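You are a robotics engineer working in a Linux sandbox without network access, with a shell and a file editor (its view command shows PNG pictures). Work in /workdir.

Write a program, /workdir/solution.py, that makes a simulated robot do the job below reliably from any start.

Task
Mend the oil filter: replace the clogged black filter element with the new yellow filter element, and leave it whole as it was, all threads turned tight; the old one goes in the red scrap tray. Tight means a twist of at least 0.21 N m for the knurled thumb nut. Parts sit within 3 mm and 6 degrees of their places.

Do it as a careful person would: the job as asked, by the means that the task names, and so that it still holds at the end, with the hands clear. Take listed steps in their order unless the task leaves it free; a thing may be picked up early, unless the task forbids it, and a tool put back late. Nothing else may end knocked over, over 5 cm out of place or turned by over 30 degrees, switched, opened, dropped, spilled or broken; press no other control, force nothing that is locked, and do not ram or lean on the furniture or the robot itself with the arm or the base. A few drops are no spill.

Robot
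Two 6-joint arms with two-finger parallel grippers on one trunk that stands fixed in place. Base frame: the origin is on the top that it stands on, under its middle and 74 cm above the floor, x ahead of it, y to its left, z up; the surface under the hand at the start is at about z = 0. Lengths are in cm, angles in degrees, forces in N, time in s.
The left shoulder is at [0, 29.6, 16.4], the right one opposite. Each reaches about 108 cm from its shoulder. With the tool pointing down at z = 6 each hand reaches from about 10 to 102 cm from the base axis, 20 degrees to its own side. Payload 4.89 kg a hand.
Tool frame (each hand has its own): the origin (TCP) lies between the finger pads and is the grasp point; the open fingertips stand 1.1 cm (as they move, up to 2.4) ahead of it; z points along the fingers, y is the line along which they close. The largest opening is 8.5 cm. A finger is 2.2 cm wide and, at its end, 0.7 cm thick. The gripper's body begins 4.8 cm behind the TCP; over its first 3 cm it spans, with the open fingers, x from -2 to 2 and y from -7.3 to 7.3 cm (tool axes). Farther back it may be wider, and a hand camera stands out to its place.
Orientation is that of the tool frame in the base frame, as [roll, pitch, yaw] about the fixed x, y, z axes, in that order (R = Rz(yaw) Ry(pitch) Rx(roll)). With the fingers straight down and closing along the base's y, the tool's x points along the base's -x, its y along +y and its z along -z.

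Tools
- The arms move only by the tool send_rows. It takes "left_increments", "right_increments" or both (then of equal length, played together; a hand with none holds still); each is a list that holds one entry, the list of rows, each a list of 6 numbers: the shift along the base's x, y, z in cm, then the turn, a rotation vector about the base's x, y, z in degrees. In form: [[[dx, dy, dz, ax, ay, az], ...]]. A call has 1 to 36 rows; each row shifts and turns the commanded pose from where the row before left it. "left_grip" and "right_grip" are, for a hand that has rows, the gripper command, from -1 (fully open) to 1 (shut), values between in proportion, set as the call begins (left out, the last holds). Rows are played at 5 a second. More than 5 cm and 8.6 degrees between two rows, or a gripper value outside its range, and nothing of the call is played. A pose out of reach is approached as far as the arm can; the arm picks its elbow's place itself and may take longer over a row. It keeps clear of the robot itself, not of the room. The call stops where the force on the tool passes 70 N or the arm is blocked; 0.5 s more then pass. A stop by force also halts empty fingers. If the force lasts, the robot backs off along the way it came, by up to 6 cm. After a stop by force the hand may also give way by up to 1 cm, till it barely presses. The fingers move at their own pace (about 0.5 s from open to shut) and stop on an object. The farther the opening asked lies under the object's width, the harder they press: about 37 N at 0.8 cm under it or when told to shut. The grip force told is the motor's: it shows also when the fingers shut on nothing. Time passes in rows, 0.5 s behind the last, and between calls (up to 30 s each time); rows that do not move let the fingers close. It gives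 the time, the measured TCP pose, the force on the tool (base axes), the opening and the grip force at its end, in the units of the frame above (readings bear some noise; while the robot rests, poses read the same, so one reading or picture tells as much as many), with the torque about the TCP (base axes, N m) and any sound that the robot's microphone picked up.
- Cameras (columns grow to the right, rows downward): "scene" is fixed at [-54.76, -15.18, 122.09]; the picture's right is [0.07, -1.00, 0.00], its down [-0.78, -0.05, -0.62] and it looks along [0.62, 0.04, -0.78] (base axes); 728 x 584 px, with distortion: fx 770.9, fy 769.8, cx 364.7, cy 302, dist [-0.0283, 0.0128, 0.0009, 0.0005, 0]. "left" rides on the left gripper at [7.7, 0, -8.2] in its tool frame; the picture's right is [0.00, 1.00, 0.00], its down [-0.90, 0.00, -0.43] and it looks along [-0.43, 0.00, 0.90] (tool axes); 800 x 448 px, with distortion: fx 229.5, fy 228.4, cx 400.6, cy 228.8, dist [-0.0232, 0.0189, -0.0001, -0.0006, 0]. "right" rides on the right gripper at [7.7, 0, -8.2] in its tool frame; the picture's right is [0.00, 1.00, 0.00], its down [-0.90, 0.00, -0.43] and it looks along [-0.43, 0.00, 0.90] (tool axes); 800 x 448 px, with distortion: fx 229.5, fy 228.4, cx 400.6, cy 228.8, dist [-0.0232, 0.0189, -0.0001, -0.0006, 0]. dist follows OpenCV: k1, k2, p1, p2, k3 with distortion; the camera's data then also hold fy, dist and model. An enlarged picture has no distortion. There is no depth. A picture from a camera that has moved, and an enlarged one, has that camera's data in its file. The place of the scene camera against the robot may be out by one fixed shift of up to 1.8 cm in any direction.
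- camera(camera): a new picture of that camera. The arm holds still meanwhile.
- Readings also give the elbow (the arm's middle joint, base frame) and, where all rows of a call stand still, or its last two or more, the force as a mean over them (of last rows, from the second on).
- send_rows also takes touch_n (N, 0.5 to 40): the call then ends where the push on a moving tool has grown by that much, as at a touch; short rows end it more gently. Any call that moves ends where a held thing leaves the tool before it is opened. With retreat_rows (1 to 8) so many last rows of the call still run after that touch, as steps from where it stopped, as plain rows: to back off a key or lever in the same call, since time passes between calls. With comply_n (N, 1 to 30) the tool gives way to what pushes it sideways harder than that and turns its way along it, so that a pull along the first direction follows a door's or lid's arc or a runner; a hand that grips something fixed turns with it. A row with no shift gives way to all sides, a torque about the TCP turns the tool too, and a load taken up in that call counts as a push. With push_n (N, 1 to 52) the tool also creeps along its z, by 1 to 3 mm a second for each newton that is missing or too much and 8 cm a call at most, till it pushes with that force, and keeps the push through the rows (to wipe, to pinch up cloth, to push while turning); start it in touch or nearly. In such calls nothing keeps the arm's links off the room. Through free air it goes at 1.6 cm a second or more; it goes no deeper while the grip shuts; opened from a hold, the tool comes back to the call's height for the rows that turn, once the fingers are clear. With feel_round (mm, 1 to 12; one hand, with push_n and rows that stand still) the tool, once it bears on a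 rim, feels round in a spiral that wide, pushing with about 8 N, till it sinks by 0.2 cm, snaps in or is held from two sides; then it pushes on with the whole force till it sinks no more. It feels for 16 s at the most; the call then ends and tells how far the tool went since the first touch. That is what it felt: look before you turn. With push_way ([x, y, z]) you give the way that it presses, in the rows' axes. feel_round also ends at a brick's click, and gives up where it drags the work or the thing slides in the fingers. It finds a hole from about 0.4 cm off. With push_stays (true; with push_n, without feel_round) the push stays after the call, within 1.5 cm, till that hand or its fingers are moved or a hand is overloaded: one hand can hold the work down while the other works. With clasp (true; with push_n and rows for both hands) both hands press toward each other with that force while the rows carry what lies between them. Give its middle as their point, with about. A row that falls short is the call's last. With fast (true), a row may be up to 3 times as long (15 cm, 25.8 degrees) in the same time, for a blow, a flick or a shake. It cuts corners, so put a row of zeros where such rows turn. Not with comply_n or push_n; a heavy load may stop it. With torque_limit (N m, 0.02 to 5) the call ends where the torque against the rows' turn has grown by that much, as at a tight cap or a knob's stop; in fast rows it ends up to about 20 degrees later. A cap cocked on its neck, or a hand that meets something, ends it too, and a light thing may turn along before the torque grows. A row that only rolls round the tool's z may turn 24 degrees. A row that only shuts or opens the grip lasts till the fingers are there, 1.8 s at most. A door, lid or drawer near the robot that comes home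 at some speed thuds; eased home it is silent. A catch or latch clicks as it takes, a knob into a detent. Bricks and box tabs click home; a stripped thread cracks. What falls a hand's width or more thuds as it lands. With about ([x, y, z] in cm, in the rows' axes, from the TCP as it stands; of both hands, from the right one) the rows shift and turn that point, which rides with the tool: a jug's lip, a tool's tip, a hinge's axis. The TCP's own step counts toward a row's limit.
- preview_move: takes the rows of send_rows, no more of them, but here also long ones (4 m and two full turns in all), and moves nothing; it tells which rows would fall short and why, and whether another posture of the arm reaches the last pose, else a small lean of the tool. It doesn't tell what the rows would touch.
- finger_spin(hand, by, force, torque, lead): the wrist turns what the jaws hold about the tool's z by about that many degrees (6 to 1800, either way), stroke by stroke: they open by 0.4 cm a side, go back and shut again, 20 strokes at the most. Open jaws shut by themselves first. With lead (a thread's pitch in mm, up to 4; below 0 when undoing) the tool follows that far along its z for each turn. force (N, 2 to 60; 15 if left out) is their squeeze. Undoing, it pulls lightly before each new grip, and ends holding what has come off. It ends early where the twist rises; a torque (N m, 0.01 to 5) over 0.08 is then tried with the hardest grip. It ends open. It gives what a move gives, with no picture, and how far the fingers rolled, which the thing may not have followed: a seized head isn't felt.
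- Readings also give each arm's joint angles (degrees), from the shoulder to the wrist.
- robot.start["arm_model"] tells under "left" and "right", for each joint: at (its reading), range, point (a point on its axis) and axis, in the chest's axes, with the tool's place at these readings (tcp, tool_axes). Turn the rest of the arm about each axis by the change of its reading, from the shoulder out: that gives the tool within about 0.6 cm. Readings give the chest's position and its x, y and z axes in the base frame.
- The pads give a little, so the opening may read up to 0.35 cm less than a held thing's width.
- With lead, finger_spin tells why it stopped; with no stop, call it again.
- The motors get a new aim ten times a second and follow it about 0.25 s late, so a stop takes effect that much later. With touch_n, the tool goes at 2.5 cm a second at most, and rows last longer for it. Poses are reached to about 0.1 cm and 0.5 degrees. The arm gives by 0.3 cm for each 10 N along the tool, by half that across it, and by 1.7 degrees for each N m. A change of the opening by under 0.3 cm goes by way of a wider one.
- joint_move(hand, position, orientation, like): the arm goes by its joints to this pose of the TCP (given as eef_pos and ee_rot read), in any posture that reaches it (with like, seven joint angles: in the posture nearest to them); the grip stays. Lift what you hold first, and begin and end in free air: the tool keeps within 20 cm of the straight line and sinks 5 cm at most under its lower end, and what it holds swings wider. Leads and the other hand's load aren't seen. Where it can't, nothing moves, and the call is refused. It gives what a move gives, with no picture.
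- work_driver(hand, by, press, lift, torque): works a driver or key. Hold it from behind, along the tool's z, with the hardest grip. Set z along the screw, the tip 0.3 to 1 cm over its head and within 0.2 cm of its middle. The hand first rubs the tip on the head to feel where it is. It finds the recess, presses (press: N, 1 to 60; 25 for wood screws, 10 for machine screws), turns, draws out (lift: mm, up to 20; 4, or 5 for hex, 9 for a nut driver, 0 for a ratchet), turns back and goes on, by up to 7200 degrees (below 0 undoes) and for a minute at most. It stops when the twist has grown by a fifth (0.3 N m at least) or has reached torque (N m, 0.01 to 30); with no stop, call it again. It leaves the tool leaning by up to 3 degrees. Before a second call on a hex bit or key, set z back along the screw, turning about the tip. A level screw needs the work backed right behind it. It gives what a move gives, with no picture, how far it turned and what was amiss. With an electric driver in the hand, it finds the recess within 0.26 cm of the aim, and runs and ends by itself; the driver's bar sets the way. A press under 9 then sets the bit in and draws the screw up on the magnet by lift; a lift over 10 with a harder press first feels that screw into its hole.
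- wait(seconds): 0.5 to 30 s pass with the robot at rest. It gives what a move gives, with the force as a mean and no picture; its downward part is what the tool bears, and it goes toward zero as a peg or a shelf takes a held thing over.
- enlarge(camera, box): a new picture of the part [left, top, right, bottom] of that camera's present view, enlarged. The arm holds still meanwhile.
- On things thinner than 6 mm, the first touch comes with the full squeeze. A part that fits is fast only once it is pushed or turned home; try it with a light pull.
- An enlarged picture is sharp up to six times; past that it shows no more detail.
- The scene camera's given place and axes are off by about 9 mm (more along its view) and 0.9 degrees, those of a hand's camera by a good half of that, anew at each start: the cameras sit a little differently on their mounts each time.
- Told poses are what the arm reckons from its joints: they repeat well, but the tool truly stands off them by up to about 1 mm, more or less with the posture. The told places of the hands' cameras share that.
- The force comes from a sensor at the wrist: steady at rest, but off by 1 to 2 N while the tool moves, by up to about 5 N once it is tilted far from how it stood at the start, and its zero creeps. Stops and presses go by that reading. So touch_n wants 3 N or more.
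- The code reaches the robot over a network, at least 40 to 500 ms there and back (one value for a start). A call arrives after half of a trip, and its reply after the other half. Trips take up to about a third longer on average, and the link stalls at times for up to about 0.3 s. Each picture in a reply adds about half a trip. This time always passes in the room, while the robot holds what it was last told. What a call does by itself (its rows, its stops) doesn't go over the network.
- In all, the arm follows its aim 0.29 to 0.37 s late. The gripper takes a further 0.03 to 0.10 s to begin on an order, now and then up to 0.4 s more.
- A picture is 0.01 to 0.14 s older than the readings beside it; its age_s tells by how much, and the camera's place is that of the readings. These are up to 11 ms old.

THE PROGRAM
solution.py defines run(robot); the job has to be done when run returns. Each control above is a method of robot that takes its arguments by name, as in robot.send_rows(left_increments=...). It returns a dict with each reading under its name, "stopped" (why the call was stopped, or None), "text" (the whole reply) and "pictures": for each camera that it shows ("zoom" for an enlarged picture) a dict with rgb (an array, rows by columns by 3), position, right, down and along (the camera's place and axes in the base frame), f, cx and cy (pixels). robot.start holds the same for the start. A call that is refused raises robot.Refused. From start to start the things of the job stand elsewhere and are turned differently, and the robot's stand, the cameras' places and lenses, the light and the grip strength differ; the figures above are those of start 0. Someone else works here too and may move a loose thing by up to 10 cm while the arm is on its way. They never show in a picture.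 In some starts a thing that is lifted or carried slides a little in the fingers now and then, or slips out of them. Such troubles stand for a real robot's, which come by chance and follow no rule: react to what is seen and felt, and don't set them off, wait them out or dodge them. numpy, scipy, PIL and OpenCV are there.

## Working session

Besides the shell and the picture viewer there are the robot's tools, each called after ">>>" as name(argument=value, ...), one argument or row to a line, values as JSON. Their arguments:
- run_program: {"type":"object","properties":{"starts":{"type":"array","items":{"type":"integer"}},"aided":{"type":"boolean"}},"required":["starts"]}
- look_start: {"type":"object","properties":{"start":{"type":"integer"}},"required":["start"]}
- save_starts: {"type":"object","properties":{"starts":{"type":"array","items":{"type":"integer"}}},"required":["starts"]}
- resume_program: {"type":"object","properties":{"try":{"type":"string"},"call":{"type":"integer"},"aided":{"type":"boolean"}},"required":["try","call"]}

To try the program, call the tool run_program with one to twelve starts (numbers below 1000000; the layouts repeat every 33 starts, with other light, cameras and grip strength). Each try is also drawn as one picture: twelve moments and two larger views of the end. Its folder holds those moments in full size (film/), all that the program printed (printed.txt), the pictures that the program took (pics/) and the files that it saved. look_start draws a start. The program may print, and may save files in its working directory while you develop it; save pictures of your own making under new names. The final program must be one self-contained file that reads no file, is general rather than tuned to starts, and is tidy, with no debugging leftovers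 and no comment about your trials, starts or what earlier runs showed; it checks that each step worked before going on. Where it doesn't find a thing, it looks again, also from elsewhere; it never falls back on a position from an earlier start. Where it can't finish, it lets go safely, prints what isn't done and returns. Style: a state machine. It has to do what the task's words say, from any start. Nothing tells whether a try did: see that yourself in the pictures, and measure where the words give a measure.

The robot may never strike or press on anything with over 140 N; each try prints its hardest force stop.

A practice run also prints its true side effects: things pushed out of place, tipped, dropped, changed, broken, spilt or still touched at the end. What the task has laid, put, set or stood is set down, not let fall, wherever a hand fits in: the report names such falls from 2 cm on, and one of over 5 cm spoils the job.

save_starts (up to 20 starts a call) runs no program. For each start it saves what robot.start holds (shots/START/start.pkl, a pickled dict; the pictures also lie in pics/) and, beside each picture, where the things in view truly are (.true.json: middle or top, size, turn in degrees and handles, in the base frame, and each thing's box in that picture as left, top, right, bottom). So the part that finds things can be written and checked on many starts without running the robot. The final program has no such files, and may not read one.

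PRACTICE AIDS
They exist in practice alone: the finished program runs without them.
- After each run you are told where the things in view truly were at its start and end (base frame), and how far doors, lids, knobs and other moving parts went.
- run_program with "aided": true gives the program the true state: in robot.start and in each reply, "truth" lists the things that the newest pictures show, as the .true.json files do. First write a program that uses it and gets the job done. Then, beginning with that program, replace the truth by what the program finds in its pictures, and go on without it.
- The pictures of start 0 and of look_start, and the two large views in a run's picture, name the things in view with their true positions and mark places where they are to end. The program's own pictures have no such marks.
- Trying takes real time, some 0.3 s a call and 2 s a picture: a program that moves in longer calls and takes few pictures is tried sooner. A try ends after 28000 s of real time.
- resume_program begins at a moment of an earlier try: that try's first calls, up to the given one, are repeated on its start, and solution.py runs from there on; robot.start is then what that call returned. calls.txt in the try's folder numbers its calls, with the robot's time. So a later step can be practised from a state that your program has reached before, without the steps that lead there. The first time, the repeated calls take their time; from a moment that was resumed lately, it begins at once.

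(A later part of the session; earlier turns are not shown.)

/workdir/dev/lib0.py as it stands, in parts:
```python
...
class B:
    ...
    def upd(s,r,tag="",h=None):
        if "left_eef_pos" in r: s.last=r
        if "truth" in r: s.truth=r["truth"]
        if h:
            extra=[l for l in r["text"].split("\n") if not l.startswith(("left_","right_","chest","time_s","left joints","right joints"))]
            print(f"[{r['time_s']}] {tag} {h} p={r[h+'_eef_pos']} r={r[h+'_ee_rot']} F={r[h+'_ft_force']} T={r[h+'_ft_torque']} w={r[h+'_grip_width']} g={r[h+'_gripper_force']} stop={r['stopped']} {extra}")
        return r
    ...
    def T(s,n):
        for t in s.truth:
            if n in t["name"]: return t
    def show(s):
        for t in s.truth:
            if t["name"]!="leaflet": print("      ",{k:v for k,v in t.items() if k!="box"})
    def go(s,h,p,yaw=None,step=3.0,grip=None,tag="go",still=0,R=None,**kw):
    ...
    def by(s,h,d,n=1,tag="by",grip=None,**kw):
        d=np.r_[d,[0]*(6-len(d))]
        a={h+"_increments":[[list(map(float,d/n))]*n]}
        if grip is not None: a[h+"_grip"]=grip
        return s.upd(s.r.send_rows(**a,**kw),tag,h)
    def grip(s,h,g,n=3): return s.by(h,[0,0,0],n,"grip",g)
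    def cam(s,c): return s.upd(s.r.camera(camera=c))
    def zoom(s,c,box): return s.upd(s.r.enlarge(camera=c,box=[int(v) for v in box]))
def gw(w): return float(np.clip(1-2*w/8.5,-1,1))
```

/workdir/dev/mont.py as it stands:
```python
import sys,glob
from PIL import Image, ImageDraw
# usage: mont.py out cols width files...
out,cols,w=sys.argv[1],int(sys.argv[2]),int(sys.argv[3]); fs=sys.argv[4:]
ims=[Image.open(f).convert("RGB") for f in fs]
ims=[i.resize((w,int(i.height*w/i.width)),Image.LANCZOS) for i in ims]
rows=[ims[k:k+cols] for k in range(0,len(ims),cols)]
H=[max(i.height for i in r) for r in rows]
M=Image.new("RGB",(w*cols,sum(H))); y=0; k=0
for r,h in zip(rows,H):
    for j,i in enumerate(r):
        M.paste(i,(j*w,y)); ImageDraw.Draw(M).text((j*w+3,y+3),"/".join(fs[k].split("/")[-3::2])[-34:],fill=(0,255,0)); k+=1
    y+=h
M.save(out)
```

View /workdir/dev/a.png

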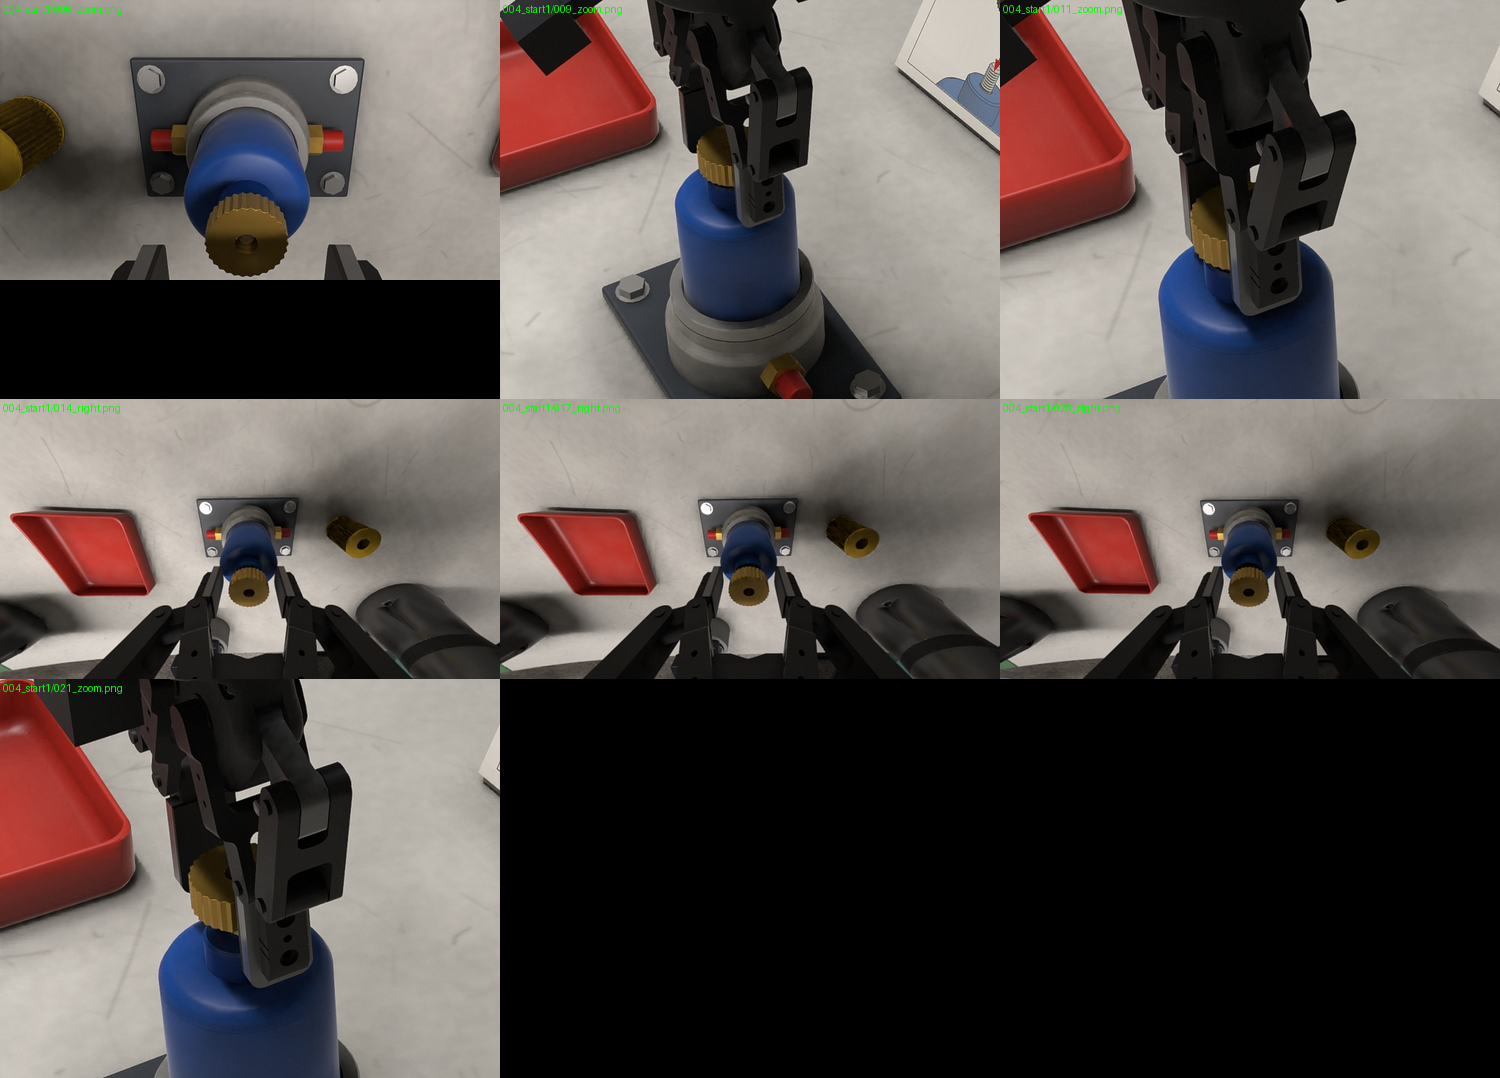

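```bash
cd /workdir; cat dev/lib0.py > solution.py; cat >> solution.py <<'EOF'
def run(robot):
    b=B(robot); h="right"
    c=np.array([26.,-10,0])
    b.upd(robot.wait(seconds=0.5),"w",h); print(b.last["right_joint angles"])
    for k in range(3):
        r=b.upd(robot.finger_spin(hand=h,by=-720,force=30,lead=-1.25),"spin",h); print(b.last["right_joint angles"])
        b.cam(h); print(b.T("nut"))
        if b.last["right_grip_width"]<3.5: break
    b.zoom("scene",[220,300,330,410])
    b.by(h,[0,0,3],3)
    b.zoom("scene",[220,280,330,390])
    b.zoom(h,[300,220,500,400]); print(b.T("nut"))
EOF
```

```text
(no output)
```

>>> resume_program(
  try="004_start1",
  call=13,
  aided=true,
)

```text
start 1: the program ran to its end; ended at 329 s after 11 calls; force stops 0; side effects: of nut is still touched; picture: runs/005_start1/film.png
truly, at the start (base frame, cm): yellow filter element middle [25.8, -25.1, 2.9], turned -117.0 degrees; blue filter housing middle [26.0, -10.0, 8.1], turned -90.0 degrees; knurled thumb nut middle [26.0, -10.0, 12.8], turned -90.0 degrees; red scrap tray top [21.9, 14.4, 0.4], turned -92.0 degrees; leaflet middle [56.1, -12.8, 13.3], turned -84.0 degrees
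truly, at the end (base frame, cm): yellow filter element middle [25.8, -25.1, 2.9], turned -117.0 degrees; blue filter housing middle [26.0, -10.0, 8.1], turned -90.0 degrees; knurled thumb nut middle [26.0, -10.0, 17.1], turned -156.0 degrees; red scrap tray top [21.9, 14.4, 0.4], turned -92.0 degrees; red scrap tray middle [21.9, 14.4, 1.4], turned -92.0 degrees; leaflet middle [56.1, -12.8, 13.3], turned -84.0 degrees
[138.4] w right p=[25.98, -9.96, 14.11] r=[179.6, -0.3, -0.7] F=[-0.3, -0.4, 0.4] T=[0.06, -0.04, 0.0] w=4.75 g=0.1 stop=None []
[37.5, -11.6, 0.0, 131.7, 120.1, 90.5, -141.7]
[201.3] spin right p=[26.02, -10.02, 14.39] r=[-179.5, -0.8, -0.9] F=[0.1, -0.4, 0.4] T=[0.04, 0.0, -0.01] w=4.75 g=0.0 stop=None ['fingers rolled: -720.0', 'strokes: 5']
[37.3, -12.4, 0.0, 132.2, 120.8, 90.1, -141.9]
{'name': 'knurled thumb nut', 'centre': [26.0, -10.0, 13.6], 'size': [3.2, 3.2, 1.7], 'yaw': -89.0, 'tilt': 0, 'foot_top_z': [12.7, 14.4]}
[288.1] spin right p=[25.99, -10.01, 14.58] r=[-179.3, 0.9, -94.7] F=[0.4, 0.0, 0.5] T=[-0.02, 0.06, -0.02] w=4.72 g=0.1 stop=None ['fingers rolled: -626.0', 'strokes: 8']
[37.1, -12.7, 0.0, 132.2, 120.5, 89.8, -48.3]
{'name': 'knurled thumb nut', 'centre': [26.0, -10.0, 13.6], 'size': [3.2, 3.2, 1.7], 'yaw': 107.0, 'tilt': 0, 'foot_top_z': [12.8, 14.5]}
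[324.1] spin right p=[25.97, -10.04, 15.14] r=[-179.3, -1.2, 5.2] F=[0.1, -0.5, -0.6] T=[0.05, 0.02, -0.02] w=3.13 g=40.7 stop=it has come off its thread and is still held ['fingers rolled: -460.0', 'strokes: 4', 'stopped: it has come off its thread and is still held']
[37.2, -13.4, 0.0, 131.7, 119.7, 90.0, -148.0]
{'name': 'knurled thumb nut', 'centre': [26.0, -10.0, 14.1], 'size': [3.2, 3.2, 1.7], 'yaw': -156.0, 'tilt': 2, 'foot_top_z': [13.2, 15.0]}
[327.5] by right p=[25.92, -10.07, 18.18] r=[-179.3, -1.2, 5.2] F=[0.2, -0.1, -0.9] T=[-0.01, 0.03, -0.03] w=3.13 g=40.7 stop=None []
{'name': 'knurled thumb nut', 'centre': [26.0, -10.0, 17.1], 'size': [3.2, 3.2, 1.7], 'yaw': -156.0, 'tilt': 2, 'foot_top_z': [16.2, 18.0]}
```

```bash
cd /workdir; cat runs/005_start1/calls.txt | tail -12; python3 dev/mont.py dev/a.png 3 500 $(ls runs/005_start1/pics/*zoom.png | tail -3)
```

```text
13 136.6 s camera
14 138.4 s wait
15 201.3 s finger_spin
16 201.8 s camera
17 288.1 s finger_spin
18 288.6 s camera
19 324.1 s finger_spin
20 324.6 s camera
21 325.4 s enlarge
22 327.5 s send_rows
23 328.0 s enlarge
24 328.8 s enlarge
```

View /workdir/dev/a.png

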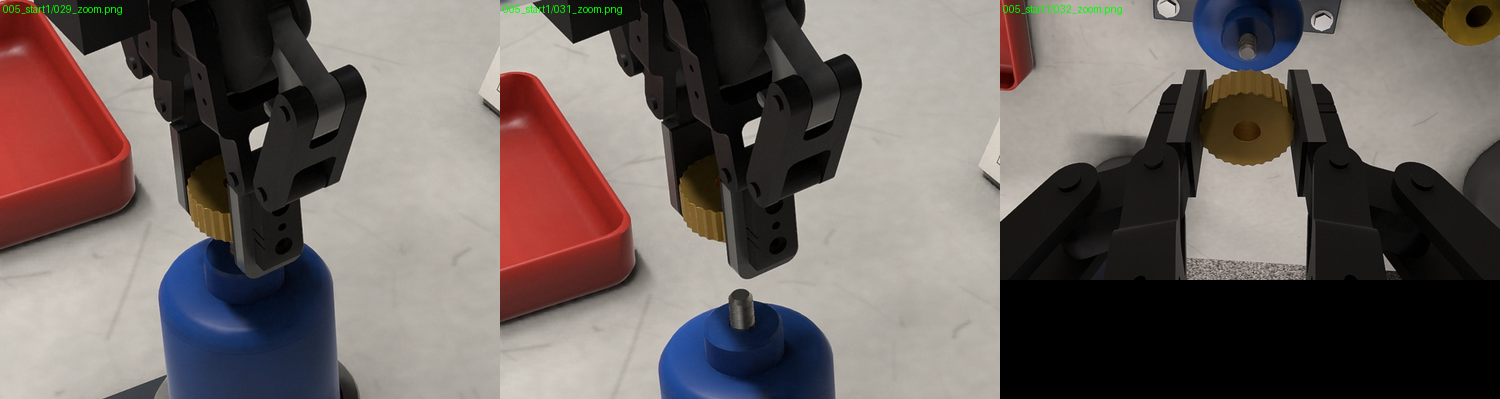

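```bash
cd /workdir; cat dev/lib0.py > solution.py; cat >> solution.py <<'EOF'
def run(robot):
    b=B(robot); h="right"
    c=np.array([26.,-10,0])
    b.upd(robot.wait(seconds=0.5),"w",h)
    b.go(h,[26,-10,22],90)
    b.go(h,[36,-20,22],0)
    b.go(h,[36,-20,4],0)
    b.zoom("scene",[330,380,490,540])
    b.by(h,[0,0,-3],6,touch_n=4); b.cam(h); print(b.T("nut"))
    b.grip(h,gw(5.5))
    b.go(h,[36,-20,22],0); 
    b.go(h,[26,-10,22],0,grip=-1); b.zoom(h,[250,120,550,290]);  print(b.T("nut"))
    b.go(h,[26,-10,9.6],0,step=1.5)
    b.grip(h,1)
    b.zoom(h,[250,150,550,400])
    for k in range(3):
        b.by(h,[0,0,1],2); 
    b.zoom("scene",[200,290,360,450]); b.show()
    b.by(h,[0,0,8],8)
    b.zoom("scene",[200,290,360,450]); b.show()
    b.go(h,[36,-2,20.6],0)
    b.go(h,[36,-2,7],0)
    b.by(h,[0,0,-3],6,touch_n=4); b.cam(h); print(b.T("hous"))
    b.grip(h,-1)
    b.go(h,[36,-2,20.6],0)
    b.go(h,[26,-10,20.6],0); b.zoom(h,[250,120,550,290]); b.show()
    b.zoom("scene",[220,330,350,460])
EOF
```

```text
(no output)
```

>>> resume_program(
  try="005_start1",
  call=22,
  aided=true,
)

```text
start 1: the program ran to its end; ended at 380 s after 29 calls; force stops 0; side effects: none; picture: runs/006_start1/film.png
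truly, at the start (base frame, cm): yellow filter element middle [25.8, -25.1, 2.9], turned -117.0 degrees; blue filter housing middle [26.0, -10.0, 8.1], turned -90.0 degrees; knurled thumb nut middle [26.0, -10.0, 12.8], turned -90.0 degrees; red scrap tray top [21.9, 14.4, 0.4], turned -92.0 degrees; leaflet middle [56.1, -12.8, 13.3], turned -84.0 degrees
truly, at the end (base frame, cm): yellow filter element middle [25.8, -25.1, 2.9], turned -117.0 degrees; blue filter housing middle [36.1, -1.9, 3.9], turned -90.0 degrees; knurled thumb nut middle [35.7, -20.0, 0.9], turned 14.0 degrees; clogged black filter element middle [26.0, -10.0, 7.1], turned -90.0 degrees; red scrap tray top [21.9, 14.4, 0.4], turned -92.0 degrees; red scrap tray middle [21.9, 14.4, 1.4], turned -92.0 degrees; leaflet middle [56.1, -12.8, 13.3], turned -84.0 degrees
 0, 'foot_top_z': [0.0, 1.7]}
       {'name': 'clogged black filter element', 'centre': [26.0, -10.0, 7.1], 'size': [4.4, 4.4, 5.8], 'yaw': -90.0, 'tilt': 0, 'foot_top_z': [4.2, 10.0]}
       {'name': 'red scrap tray', 'top': [21.9, 14.4, 0.4], 'size': [12.4, 14.4], 'yaw': -92.0}
       {'name': 'red scrap tray', 'centre': [21.9, 14.4, 1.4], 'size': [13.0, 15.0, 2.8], 'yaw': -92.0, 'tilt': 0, 'foot_top_z': [0.0, 2.8]}
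[366.8] go right p=[36.02, -2.0, 20.53] r=[-180.0, 0.2, 180.0] F=[-0.3, -0.5, -1.1] T=[0.06, -0.06, -0.02] w=5.8 g=40.6 stop=None []
[368.9] go right p=[35.98, -2.01, 6.97] r=[-180.0, 0.2, 180.0] F=[-0.2, -0.5, -0.3] T=[0.05, -0.04, -0.02] w=5.8 g=40.6 stop=None []
[371.0] by right p=[36.07, -1.93, 5.4] r=[-180.0, 0.3, 180.0] F=[-0.1, -0.2, 1.3] T=[0.03, -0.04, -0.02] w=5.8 g=40.1 stop=stopped in row 5 (right hand): the force on the tool changed by as much as was asked; the commanded pose now lies on the row's line, as far along as the tool got ["stopped in row 5 (right hand): the force on the tool changed by as much as was asked; the commanded pose now lies on the row's line, as far along as the tool got"]
{'name': 'blue filter housing', 'centre': [36.1, -1.9, 3.9], 'size': [5.8, 5.8, 7.8], 'yaw': -90.0, 'tilt': 0, 'foot_top_z': [0.0, 7.8]}
[373.7] grip right p=[36.01, -2.02, 5.42] r=[-180.0, 0.3, 180.0] F=[0.4, -0.3, 0.7] T=[0.02, 0.06, -0.02] w=8.53 g=0.1 stop=None []
[376.1] go right p=[36.0, -2.0, 20.68] r=[-179.9, -0.2, -180.0] F=[-0.2, -0.4, -0.1] T=[0.02, -0.04, -0.04] w=8.53 g=0.0 stop=None []
[378.3] go right p=[25.97, -9.96, 20.49] r=[179.8, 0.0, -180.0] F=[0.0, 0.2, 0.1] T=[-0.05, -0.01, -0.02] w=8.53 g=0.0 stop=None []
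       {'name': 'yellow filter element', 'centre': [25.8, -25.1, 2.9], 'size': [4.4, 4.4, 5.8], 'yaw': -117.0, 'tilt': 0, 'foot_top_z': [0.0, 5.8]}
       {'name': 'blue filter housing', 'centre': [36.1, -1.9, 3.9], 'size': [5.8, 5.8, 7.8], 'yaw': -90.0, 'tilt': 0, 'foot_top_z': [0.0, 7.8]}
       {'name': 'knurled thumb nut', 'centre': [35.7, -20.0, 0.9], 'size': [3.2, 3.2, 1.7], 'yaw': 14.0, 'tilt': 0, 'foot_top_z': [0.0, 1.7]}
       {'name': 'clogged black filter element', 'centre': [26.0, -10.0, 7.1], 'size': [4.4, 4.4, 5.8], 'yaw': -90.0, 'tilt': 0, 'foot_top_z': [4.2, 10.0]}
       {'name': 'red scrap tray', 'top': [21.9, 14.4, 0.4], 'size': [12.4, 14.4], 'yaw': -92.0}
       {'name': 'red scrap tray', 'centre': [21.9, 14.4, 1.4], 'size': [13.0, 15.0, 2.8], 'yaw': -92.0, 'tilt': 0, 'foot_top_z': [0.0, 2.8]}
```

```bash
cd /workdir; grep -E '^\[|^\{' runs/006_start1/printed.txt | cut -c1-190 | head -22; ls runs/006_start1/pics/*zoom.png; python3 dev/mont.py dev/a.png 3 560 $(ls runs/006_start1/pics/*zoom.png | tail -7 | sed 4d)
```

```text
[329.0] w right p=[25.94, -10.07, 18.16] r=[-179.3, -1.2, 5.2] F=[0.0, -0.1, -0.6] T=[-0.01, 0.01, -0.02] w=3.13 g=39.5 stop=None []
[332.6] go right p=[25.96, -9.97, 22.05] r=[-179.8, 0.1, -89.7] F=[-0.3, -0.3, -0.6] T=[0.03, -0.04, -0.02] w=3.13 g=40.6 stop=None []
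[336.2] go right p=[36.03, -20.01, 22.0] r=[179.8, 0.2, -180.0] F=[-0.4, -0.4, -0.6] T=[0.02, -0.04, -0.03] w=3.13 g=40.5 stop=None []
[338.8] go right p=[36.04, -20.06, 4.07] r=[179.8, 0.0, -180.0] F=[0.4, -0.2, 0.3] T=[0.0, 0.06, -0.01] w=3.13 g=40.0 stop=None []
[341.7] by right p=[36.08, -20.06, 2.41] r=[179.9, 0.0, -180.0] F=[-0.2, -0.2, 1.5] T=[-0.01, -0.06, -0.02] w=3.13 g=39.7 stop=stopped in row 6 (right hand): the force on the tool changed by
{'name': 'knurled thumb nut', 'centre': [36.0, -20.0, 1.3], 'size': [3.2, 3.2, 1.7], 'yaw': 19.0, 'tilt': 1, 'foot_top_z': [0.5, 2.2]}
[344.4] grip right p=[36.08, -20.06, 2.4] r=[179.9, 0.0, -180.0] F=[-0.4, -0.1, 0.6] T=[-0.01, -0.05, -0.01] w=5.51 g=0.1 stop=None []
[346.9] go right p=[35.93, -19.95, 21.98] r=[179.9, 0.0, -180.0] F=[0.3, 0.2, 0.2] T=[-0.05, 0.03, -0.03] w=5.51 g=0.2 stop=None []
[349.0] go right p=[25.98, -9.98, 21.99] r=[-179.9, -0.1, 180.0] F=[0.3, -0.3, 0.5] T=[0.04, 0.03, -0.02] w=8.53 g=0.1 stop=None []
{'name': 'knurled thumb nut', 'centre': [35.7, -20.0, 0.9], 'size': [3.2, 3.2, 1.7], 'yaw': 14.0, 'tilt': 0, 'foot_top_z': [0.0, 1.7]}
[352.7] go right p=[26.0, -9.98, 9.61] r=[-180.0, -0.3, -180.0] F=[0.4, -0.1, 0.6] T=[-0.01, 0.04, -0.02] w=8.53 g=0.0 stop=None []
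[354.9] grip right p=[26.0, -9.99, 9.61] r=[179.9, -0.2, -180.0] F=[0.0, -0.2, 0.9] T=[-0.03, -0.01, -0.01] w=5.8 g=40.6 stop=None []
[357.2] by right p=[26.0, -9.99, 10.58] r=[179.9, -0.2, -180.0] F=[-0.4, 0.1, -1.2] T=[-0.02, -0.06, -0.01] w=5.8 g=40.5 stop=None []
[358.7] by right p=[26.01, -10.02, 11.57] r=[-180.0, -0.2, -180.0] F=[0.2, -0.4, -1.4] T=[0.04, 0.02, -0.02] w=5.8 g=40.2 stop=None []
[360.3] by right p=[26.0, -10.01, 12.57] r=[179.9, -0.2, -180.0] F=[0.3, -0.5, -0.9] T=[0.05, 0.04, -0.02] w=5.8 g=40.7 stop=None []
[363.8] by right p=[26.0, -9.99, 20.58] r=[-180.0, -0.3, -180.0] F=[-0.1, -0.5, -1.1] T=[0.05, -0.03, -0.03] w=5.8 g=40.9 stop=None []
[366.8] go right p=[36.02, -2.0, 20.53] r=[-180.0, 0.2, 180.0] F=[-0.3, -0.5, -1.1] T=[0.06, -0.06, -0.02] w=5.8 g=40.6 stop=None []
[368.9] go right p=[35.98, -2.01, 6.97] r=[-180.0, 0.2, 180.0] F=[-0.2, -0.5, -0.3] T=[0.05, -0.04, -0.02] w=5.8 g=40.6 stop=None []
[371.0] by right p=[36.07, -1.93, 5.4] r=[-180.0, 0.3, 180.0] F=[-0.1, -0.2, 1.3] T=[0.03, -0.04, -0.02] w=5.8 g=40.1 stop=stopped in row 5 (right hand): the force on the tool changed by as 
{'name': 'blue filter housing', 'centre': [36.1, -1.9, 3.9], 'size': [5.8, 5.8, 7.8], 'yaw': -90.0, 'tilt': 0, 'foot_top_z': [0.0, 7.8]}
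[373.7] grip right p=[36.01, -2.02, 5.42] r=[-180.0, 0.3, 180.0] F=[0.4, -0.3, 0.7] T=[0.02, 0.06, -0.02] w=8.53 g=0.1 stop=None []
[376.1] go right p=[36.0, -2.0, 20.68] r=[-179.9, -0.2, -180.0] F=[-0.2, -0.4, -0.1] T=[0.02, -0.04, -0.04] w=8.53 g=0.0 stop=None []
runs/006_start1/pics/037_zoom.png
runs/006_start1/pics/044_zoom.png
runs/006_start1/pics/047_zoom.png
runs/006_start1/pics/052_zoom.png
runs/006_start1/pics/054_zoom.png
runs/006_start1/pics/062_zoom.png
runs/006_start1/pics/063_zoom.png
```

View /workdir/dev/a.png

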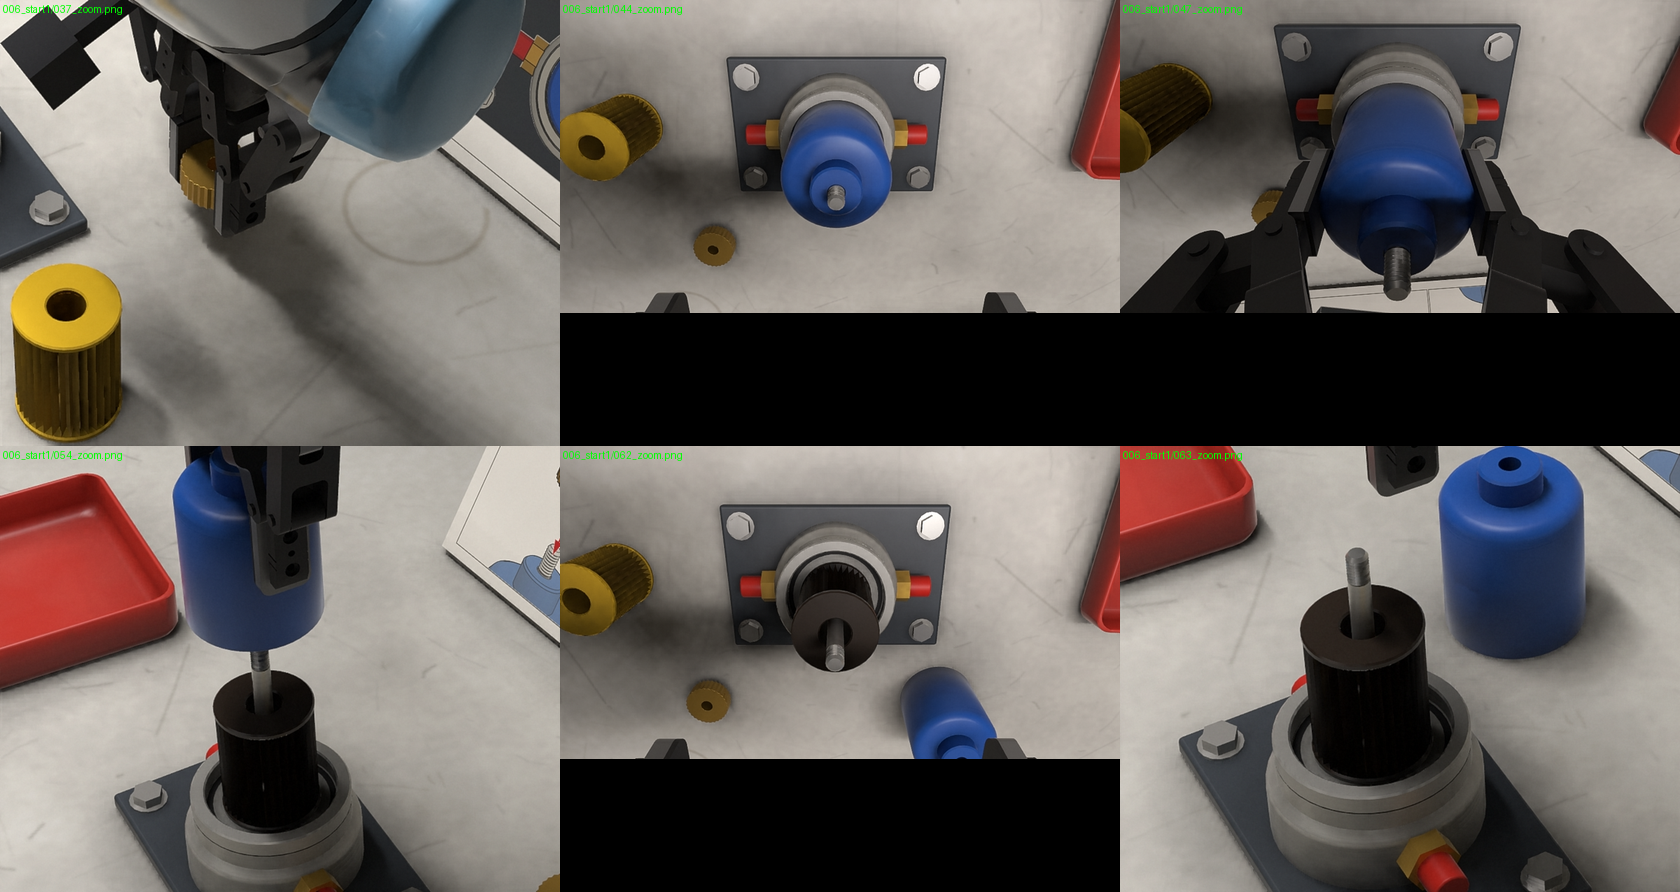

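```bash
cd /workdir; cat dev/lib0.py > solution.py; cat >> solution.py <<'EOF'
def run(robot):
    b=B(robot); h="right"
    b.upd(robot.wait(seconds=0.5),"w",h)
    b.go(h,[26,-10,9.6],0,step=1.5,grip=gw(7))
    b.grip(h,gw(4.0))
    b.zoom(h,[250,150,550,400])
    b.by(h,[0,0,11],6); b.cam(h); print(b.T("black"))
    b.go(h,[21.9,14.4,20.6],0)
    b.go(h,[21.9,14.4,7],0)
    b.by(h,[0,0,-3],6,touch_n=4); b.cam(h); print(b.T("black"))
    b.grip(h,gw(7))
    b.go(h,[21.9,14.4,20.6],0)
    b.go(h,[26,-10,20.6],0); b.zoom(h,[300,120,500,290]);
    b.zoom("scene",[220,330,350,460])
    b.go(h,[25.8,-25.1,20.6],0)
    b.go(h,[25.8,-25.1,5.4],0)
    b.grip(h,1)
    b.go(h,[25.8,-25.1,20],0)
    b.go(h,[26.3,-10,20],0); b.zoom(h,[250,150,550,400]); print(b.T("yellow"))
    b.by(h,[0,0,-11],22,touch_n=5); b.cam(h); print(b.T("yellow"))
    b.grip(h,gw(7)); b.cam(h); print(b.T("yellow"))
    b.go(h,[26,-10,21],0,grip=-1)
    p=b.T("hous")["centre"]
    b.go(h,[p[0],p[1],21],0)
    b.go(h,[p[0],p[1],5.4],0)
    b.grip(h,1)
    b.go(h,[p[0],p[1],20],0)
    b.go(h,[26.25,-10,20],0); b.cam(h); print(b.T("hous"))
    b.by(h,[0,0,-11],22,touch_n=5); b.cam(h); print(b.T("hous")); print(b.T("yellow"))
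    b.zoom("scene",[220,300,350,430])
EOF
```

```text
(no output)
```

>>> resume_program(
  try="006_start1",
  call=50,
  aided=true,
)

```text
start 1: the program ran to its end; ended at 445 s after 35 calls; force stops 0; side effects: of can is still touched; picture: runs/007_start1/film.png
truly, at the start (base frame, cm): yellow filter element middle [25.8, -25.1, 2.9], turned -117.0 degrees; blue filter housing middle [26.0, -10.0, 8.1], turned -90.0 degrees; knurled thumb nut middle [26.0, -10.0, 12.8], turned -90.0 degrees; red scrap tray top [21.9, 14.4, 0.4], turned -92.0 degrees; leaflet middle [56.1, -12.8, 13.3], turned -84.0 degrees
truly, at the end (base frame, cm): yellow filter element middle [26.0, -10.0, 7.1], turned -117.0 degrees; blue filter housing middle [26.4, -9.9, 13.9], turned -90.0 degrees; knurled thumb nut middle [35.7, -20.0, 0.9], turned 14.0 degrees; clogged black filter element middle [21.9, 14.4, 3.3], turned -90.0 degrees; red scrap tray top [21.9, 14.4, 0.4], turned -92.0 degrees; red scrap tray middle [21.9, 14.4, 1.4], turned -92.0 degrees; leaflet middle [56.1, -12.8, 13.3], turned -84.0 degrees
 10.83] r=[179.9, -0.1, 179.9] F=[0.4, -0.2, -0.2] T=[0.02, 0.04, -0.02] w=4.39 g=40.3 stop=stopped in row 21 (right hand): the force on the tool changed by as much as was asked; the commanded pose now lies on the row's line, as far along as the tool got ["stopped in row 21 (right hand): the force on the tool changed by as much as was asked; the commanded pose now lies on the row's line, as far along as the tool got"]
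{'name': 'yellow filter element', 'centre': [26.2, -10.0, 8.3], 'size': [4.4, 4.4, 5.8], 'yaw': -117.0, 'tilt': 2, 'foot_top_z': [5.3, 11.3]}
[425.6] grip right p=[26.33, -9.99, 10.81] r=[179.9, -0.1, 179.9] F=[0.0, -0.4, 0.5] T=[0.05, 0.0, -0.02] w=7.09 g=0.0 stop=None []
{'name': 'yellow filter element', 'centre': [25.9, -10.0, 7.1], 'size': [4.4, 4.4, 5.8], 'yaw': -116.0, 'tilt': 0, 'foot_top_z': [4.2, 10.0]}
[428.3] go right p=[26.06, -10.0, 21.04] r=[179.8, -0.1, 179.9] F=[0.2, -0.7, -0.1] T=[0.09, 0.03, -0.02] w=8.53 g=0.0 stop=None []
[430.4] go right p=[36.13, -1.9, 21.01] r=[180.0, 0.3, 179.9] F=[-0.4, -0.1, 0.2] T=[0.0, -0.08, -0.04] w=8.53 g=0.0 stop=None []
[432.7] go right p=[36.06, -1.9, 5.39] r=[-179.9, 0.1, -179.6] F=[0.0, -0.5, 0.9] T=[0.04, 0.0, -0.03] w=8.53 g=0.1 stop=None []
[434.9] grip right p=[36.05, -1.9, 5.42] r=[-179.9, 0.0, -179.6] F=[-0.6, -0.4, 3.2] T=[-0.06, -0.04, -0.04] w=5.8 g=40.8 stop=None []
[437.0] go right p=[36.05, -1.93, 19.97] r=[-179.8, -0.1, 179.9] F=[0.1, -0.4, -1.0] T=[0.03, 0.0, -0.03] w=5.8 g=40.5 stop=None []
[439.1] go right p=[26.29, -9.99, 20.0] r=[179.8, 0.1, 179.9] F=[0.5, -0.3, -0.4] T=[0.02, 0.06, -0.02] w=5.8 g=40.0 stop=None []
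{'name': 'blue filter housing', 'centre': [26.3, -9.9, 18.5], 'size': [5.8, 5.8, 7.8], 'yaw': -90.0, 'tilt': 0, 'foot_top_z': [14.6, 22.4]}
[443.2] by right p=[26.37, -9.94, 15.29] r=[179.8, 0.1, 179.9] F=[0.4, -0.5, -0.5] T=[0.06, 0.06, -0.02] w=5.8 g=40.8 stop=stopped in row 12 (right hand): the force on the tool changed by as much as was asked; the commanded pose now lies on the row's line, as far along as the tool got ["stopped in row 12 (right hand): the force on the tool changed by as much as was asked; the commanded pose now lies on the row's line, as far along as the tool got"]
{'name': 'blue filter housing', 'centre': [26.4, -9.9, 13.9], 'size': [5.8, 5.8, 7.8], 'yaw': -90.0, 'tilt': 6, 'foot_top_z': [9.7, 18.1]}
{'name': 'yellow filter element', 'centre': [26.0, -10.0, 7.1], 'size': [4.4, 4.4, 5.8], 'yaw': -117.0, 'tilt': 0, 'foot_top_z': [4.2, 10.0]}
```

```bash
cd /workdir; sed -i 's/ stop={r\[.stopped.\]} {extra}/ {str(extra)[:110]}/' dev/lib0.py; cat dev/lib0.py > solution.py; cat >> solution.py <<'EOF'
def run(robot):
    b=B(robot); h="right"
    def w(t="w"): b.upd(robot.wait(seconds=0.5),t,h)
    w()
    for off in (0,0.1,0.2,-0.3):
        b.go(h,[26,-10+off,14.3],0,step=1,still=3,tag=f"off {off}"); b.grip(h,1,4); b.grip(h,gw(4.6))
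    b.go(h,[26,-10,14.3],-80,step=1,still=3); b.grip(h,1,4)
    for k in range(8):
        b.upd(robot.send_rows(right_increments=[[[0,0,0.125*5/360,0,0,5]]+[[0]*6]*3]),"turn5",h)
    b.upd(robot.send_rows(right_increments=[[[0,0,0.125*12/360,0,0,12]]*10+[[0]*6]*3]),"turn120",h)
    for k in range(14):
        b.grip(h,gw(4.6))
        b.upd(robot.send_rows(right_increments=[[[0,0,0,0,0,-20]]*9+[[0]*6]*2]),"back",h)
        b.grip(h,1,4)
        b.upd(robot.send_rows(right_increments=[[[0,0,0.125*20/360,0,0,20]]*9+[[0]*6]*3]),"turn180",h)
        if k>9:
            b.upd(robot.send_rows(right_increments=[[[0,0,0.1,0,0,0]]*2+[[0]*6]*3]),"pull",h)
            b.upd(robot.send_rows(right_increments=[[[0,0,-0.1,0,0,0]]*2+[[0]*6]*3]),"unpull",h)
            b.cam(h); print(b.T("nut"))
EOF
```

```text
(no output)
```

>>> resume_program(
  try="004_start1",
  call=4,
  aided=true,
)

```text
start 1: the program ran to its end; ended at 242 s after 92 calls; force stops 0; side effects: of nut is still touched; picture: runs/008_start1/film.png
truly, at the start (base frame, cm): yellow filter element middle [25.8, -25.1, 2.9], turned -117.0 degrees; blue filter housing middle [26.0, -10.0, 8.1], turned -90.0 degrees; knurled thumb nut middle [26.0, -10.0, 12.8], turned -90.0 degrees; red scrap tray top [21.9, 14.4, 0.4], turned -92.0 degrees; leaflet middle [56.1, -12.8, 13.3], turned -84.0 degrees
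truly, at the end (base frame, cm): yellow filter element middle [25.8, -25.1, 2.9], turned -117.0 degrees; blue filter housing middle [26.0, -10.0, 8.1], turned -90.0 degrees; knurled thumb nut middle [26.0, -10.0, 13.7], turned 65.0 degrees; red scrap tray top [21.9, 14.4, 0.4], turned -92.0 degrees; red scrap tray middle [21.9, 14.4, 1.4], turned -92.0 degrees; leaflet middle [56.1, -12.8, 13.3], turned -84.0 degrees
 p=[25.98, -10.05, 15.31] r=[180.0, 0.1, 80.0] F=[0.1, 0.2, 0.5] T=[-0.04, 0.02, 0.0] w=4.61 g=0.0 []
[201.0] grip right p=[26.0, -10.05, 15.34] r=[179.9, 0.1, 80.0] F=[1.1, 0.0, 1.2] T=[-0.03, -0.03, -0.03] w=3.1 g=40.6 []
[204.6] turn180 right p=[26.02, -10.01, 15.38] r=[179.9, 0.1, -100.0] F=[0.0, -0.1, 0.2] T=[0.01, -0.01, 0.0] w=3.1 g=40.9 []
[206.7] pull right p=[25.99, -9.99, 15.52] r=[179.9, 0.1, -100.0] F=[0.1, 0.2, -0.8] T=[-0.04, 0.02, -0.02] w=3.1 g=40.6 []
[208.9] unpull right p=[25.99, -10.0, 15.42] r=[179.9, 0.1, -100.0] F=[0.2, 0.0, -0.5] T=[0.0, 0.03, -0.01] w=3.1 g=40.5 []
{'name': 'knurled thumb nut', 'centre': [26.0, -10.0, 13.7], 'size': [3.2, 3.2, 1.7], 'yaw': 66.0, 'tilt': 0, 'foot_top_z': [12.8, 14.5]}
[211.6] grip right p=[25.99, -10.0, 15.42] r=[179.9, 0.1, -100.0] F=[0.0, -0.4, 0.0] T=[0.05, 0.02, 0.0] w=4.61 g=0.0 []
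[214.9] back right p=[26.01, -10.01, 15.39] r=[179.9, 0.2, 80.0] F=[0.3, 0.1, 0.7] T=[-0.02, 0.05, -0.02] w=4.61 g=0.1 []
[217.1] grip right p=[26.0, -10.01, 15.4] r=[179.9, 0.2, 80.1] F=[0.7, -0.4, 1.2] T=[0.07, 0.15, -0.02] w=3.1 g=41.3 []
[220.6] turn180 right p=[25.96, -10.04, 15.47] r=[179.9, 0.2, -100.2] F=[0.4, 0.1, 0.6] T=[0.0, -0.02, -0.01] w=3.1 g=40.5 []
[222.8] pull right p=[25.99, -10.03, 15.63] r=[179.9, 0.2, -100.2] F=[0.2, -0.2, -1.0] T=[0.0, 0.02, -0.02] w=3.1 g=40.9 []
[224.9] unpull right p=[25.97, -10.04, 15.49] r=[179.9, 0.2, -100.2] F=[0.1, 0.0, -0.5] T=[-0.01, 0.01, -0.01] w=3.1 g=40.6 []
{'name': 'knurled thumb nut', 'centre': [26.0, -10.0, 13.7], 'size': [3.2, 3.2, 1.7], 'yaw': -115.0, 'tilt': 1, 'foot_top_z': [12.8, 14.6]}
[227.7] grip right p=[25.97, -10.04, 15.49] r=[179.9, 0.2, -100.2] F=[0.3, -0.2, 0.3] T=[0.01, 0.04, -0.01] w=4.61 g=0.1 []
[231.0] back right p=[25.98, -10.04, 15.46] r=[179.9, 0.2, 79.9] F=[0.3, 0.1, 0.0] T=[-0.03, 0.05, -0.01] w=4.61 g=0.0 []
[233.2] grip right p=[25.98, -10.04, 15.47] r=[179.9, 0.2, 79.9] F=[0.5, 0.1, -0.2] T=[-0.03, 0.08, -0.02] w=3.1 g=40.7 []
[236.7] turn180 right p=[25.99, -10.01, 15.52] r=[179.8, 0.0, -99.9] F=[0.5, -0.1, 0.4] T=[0.02, 0.08, -0.01] w=3.1 g=41.1 []
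[238.9] pull right p=[26.01, -10.02, 15.77] r=[179.8, 0.0, -99.9] F=[0.5, -0.1, -0.6] T=[-0.01, 0.08, -0.03] w=3.1 g=40.8 []
[241.1] unpull right p=[25.99, -10.02, 15.57] r=[179.8, 0.0, -99.9] F=[0.4, 0.1, -0.2] T=[-0.02, 0.04, -0.02] w=3.1 g=40.6 []
{'name': 'knurled thumb nut', 'centre': [26.0, -10.0, 13.7], 'size': [3.2, 3.2, 1.7], 'yaw': 65.0, 'tilt': 1, 'foot_top_z': [12.8, 14.6]}
```

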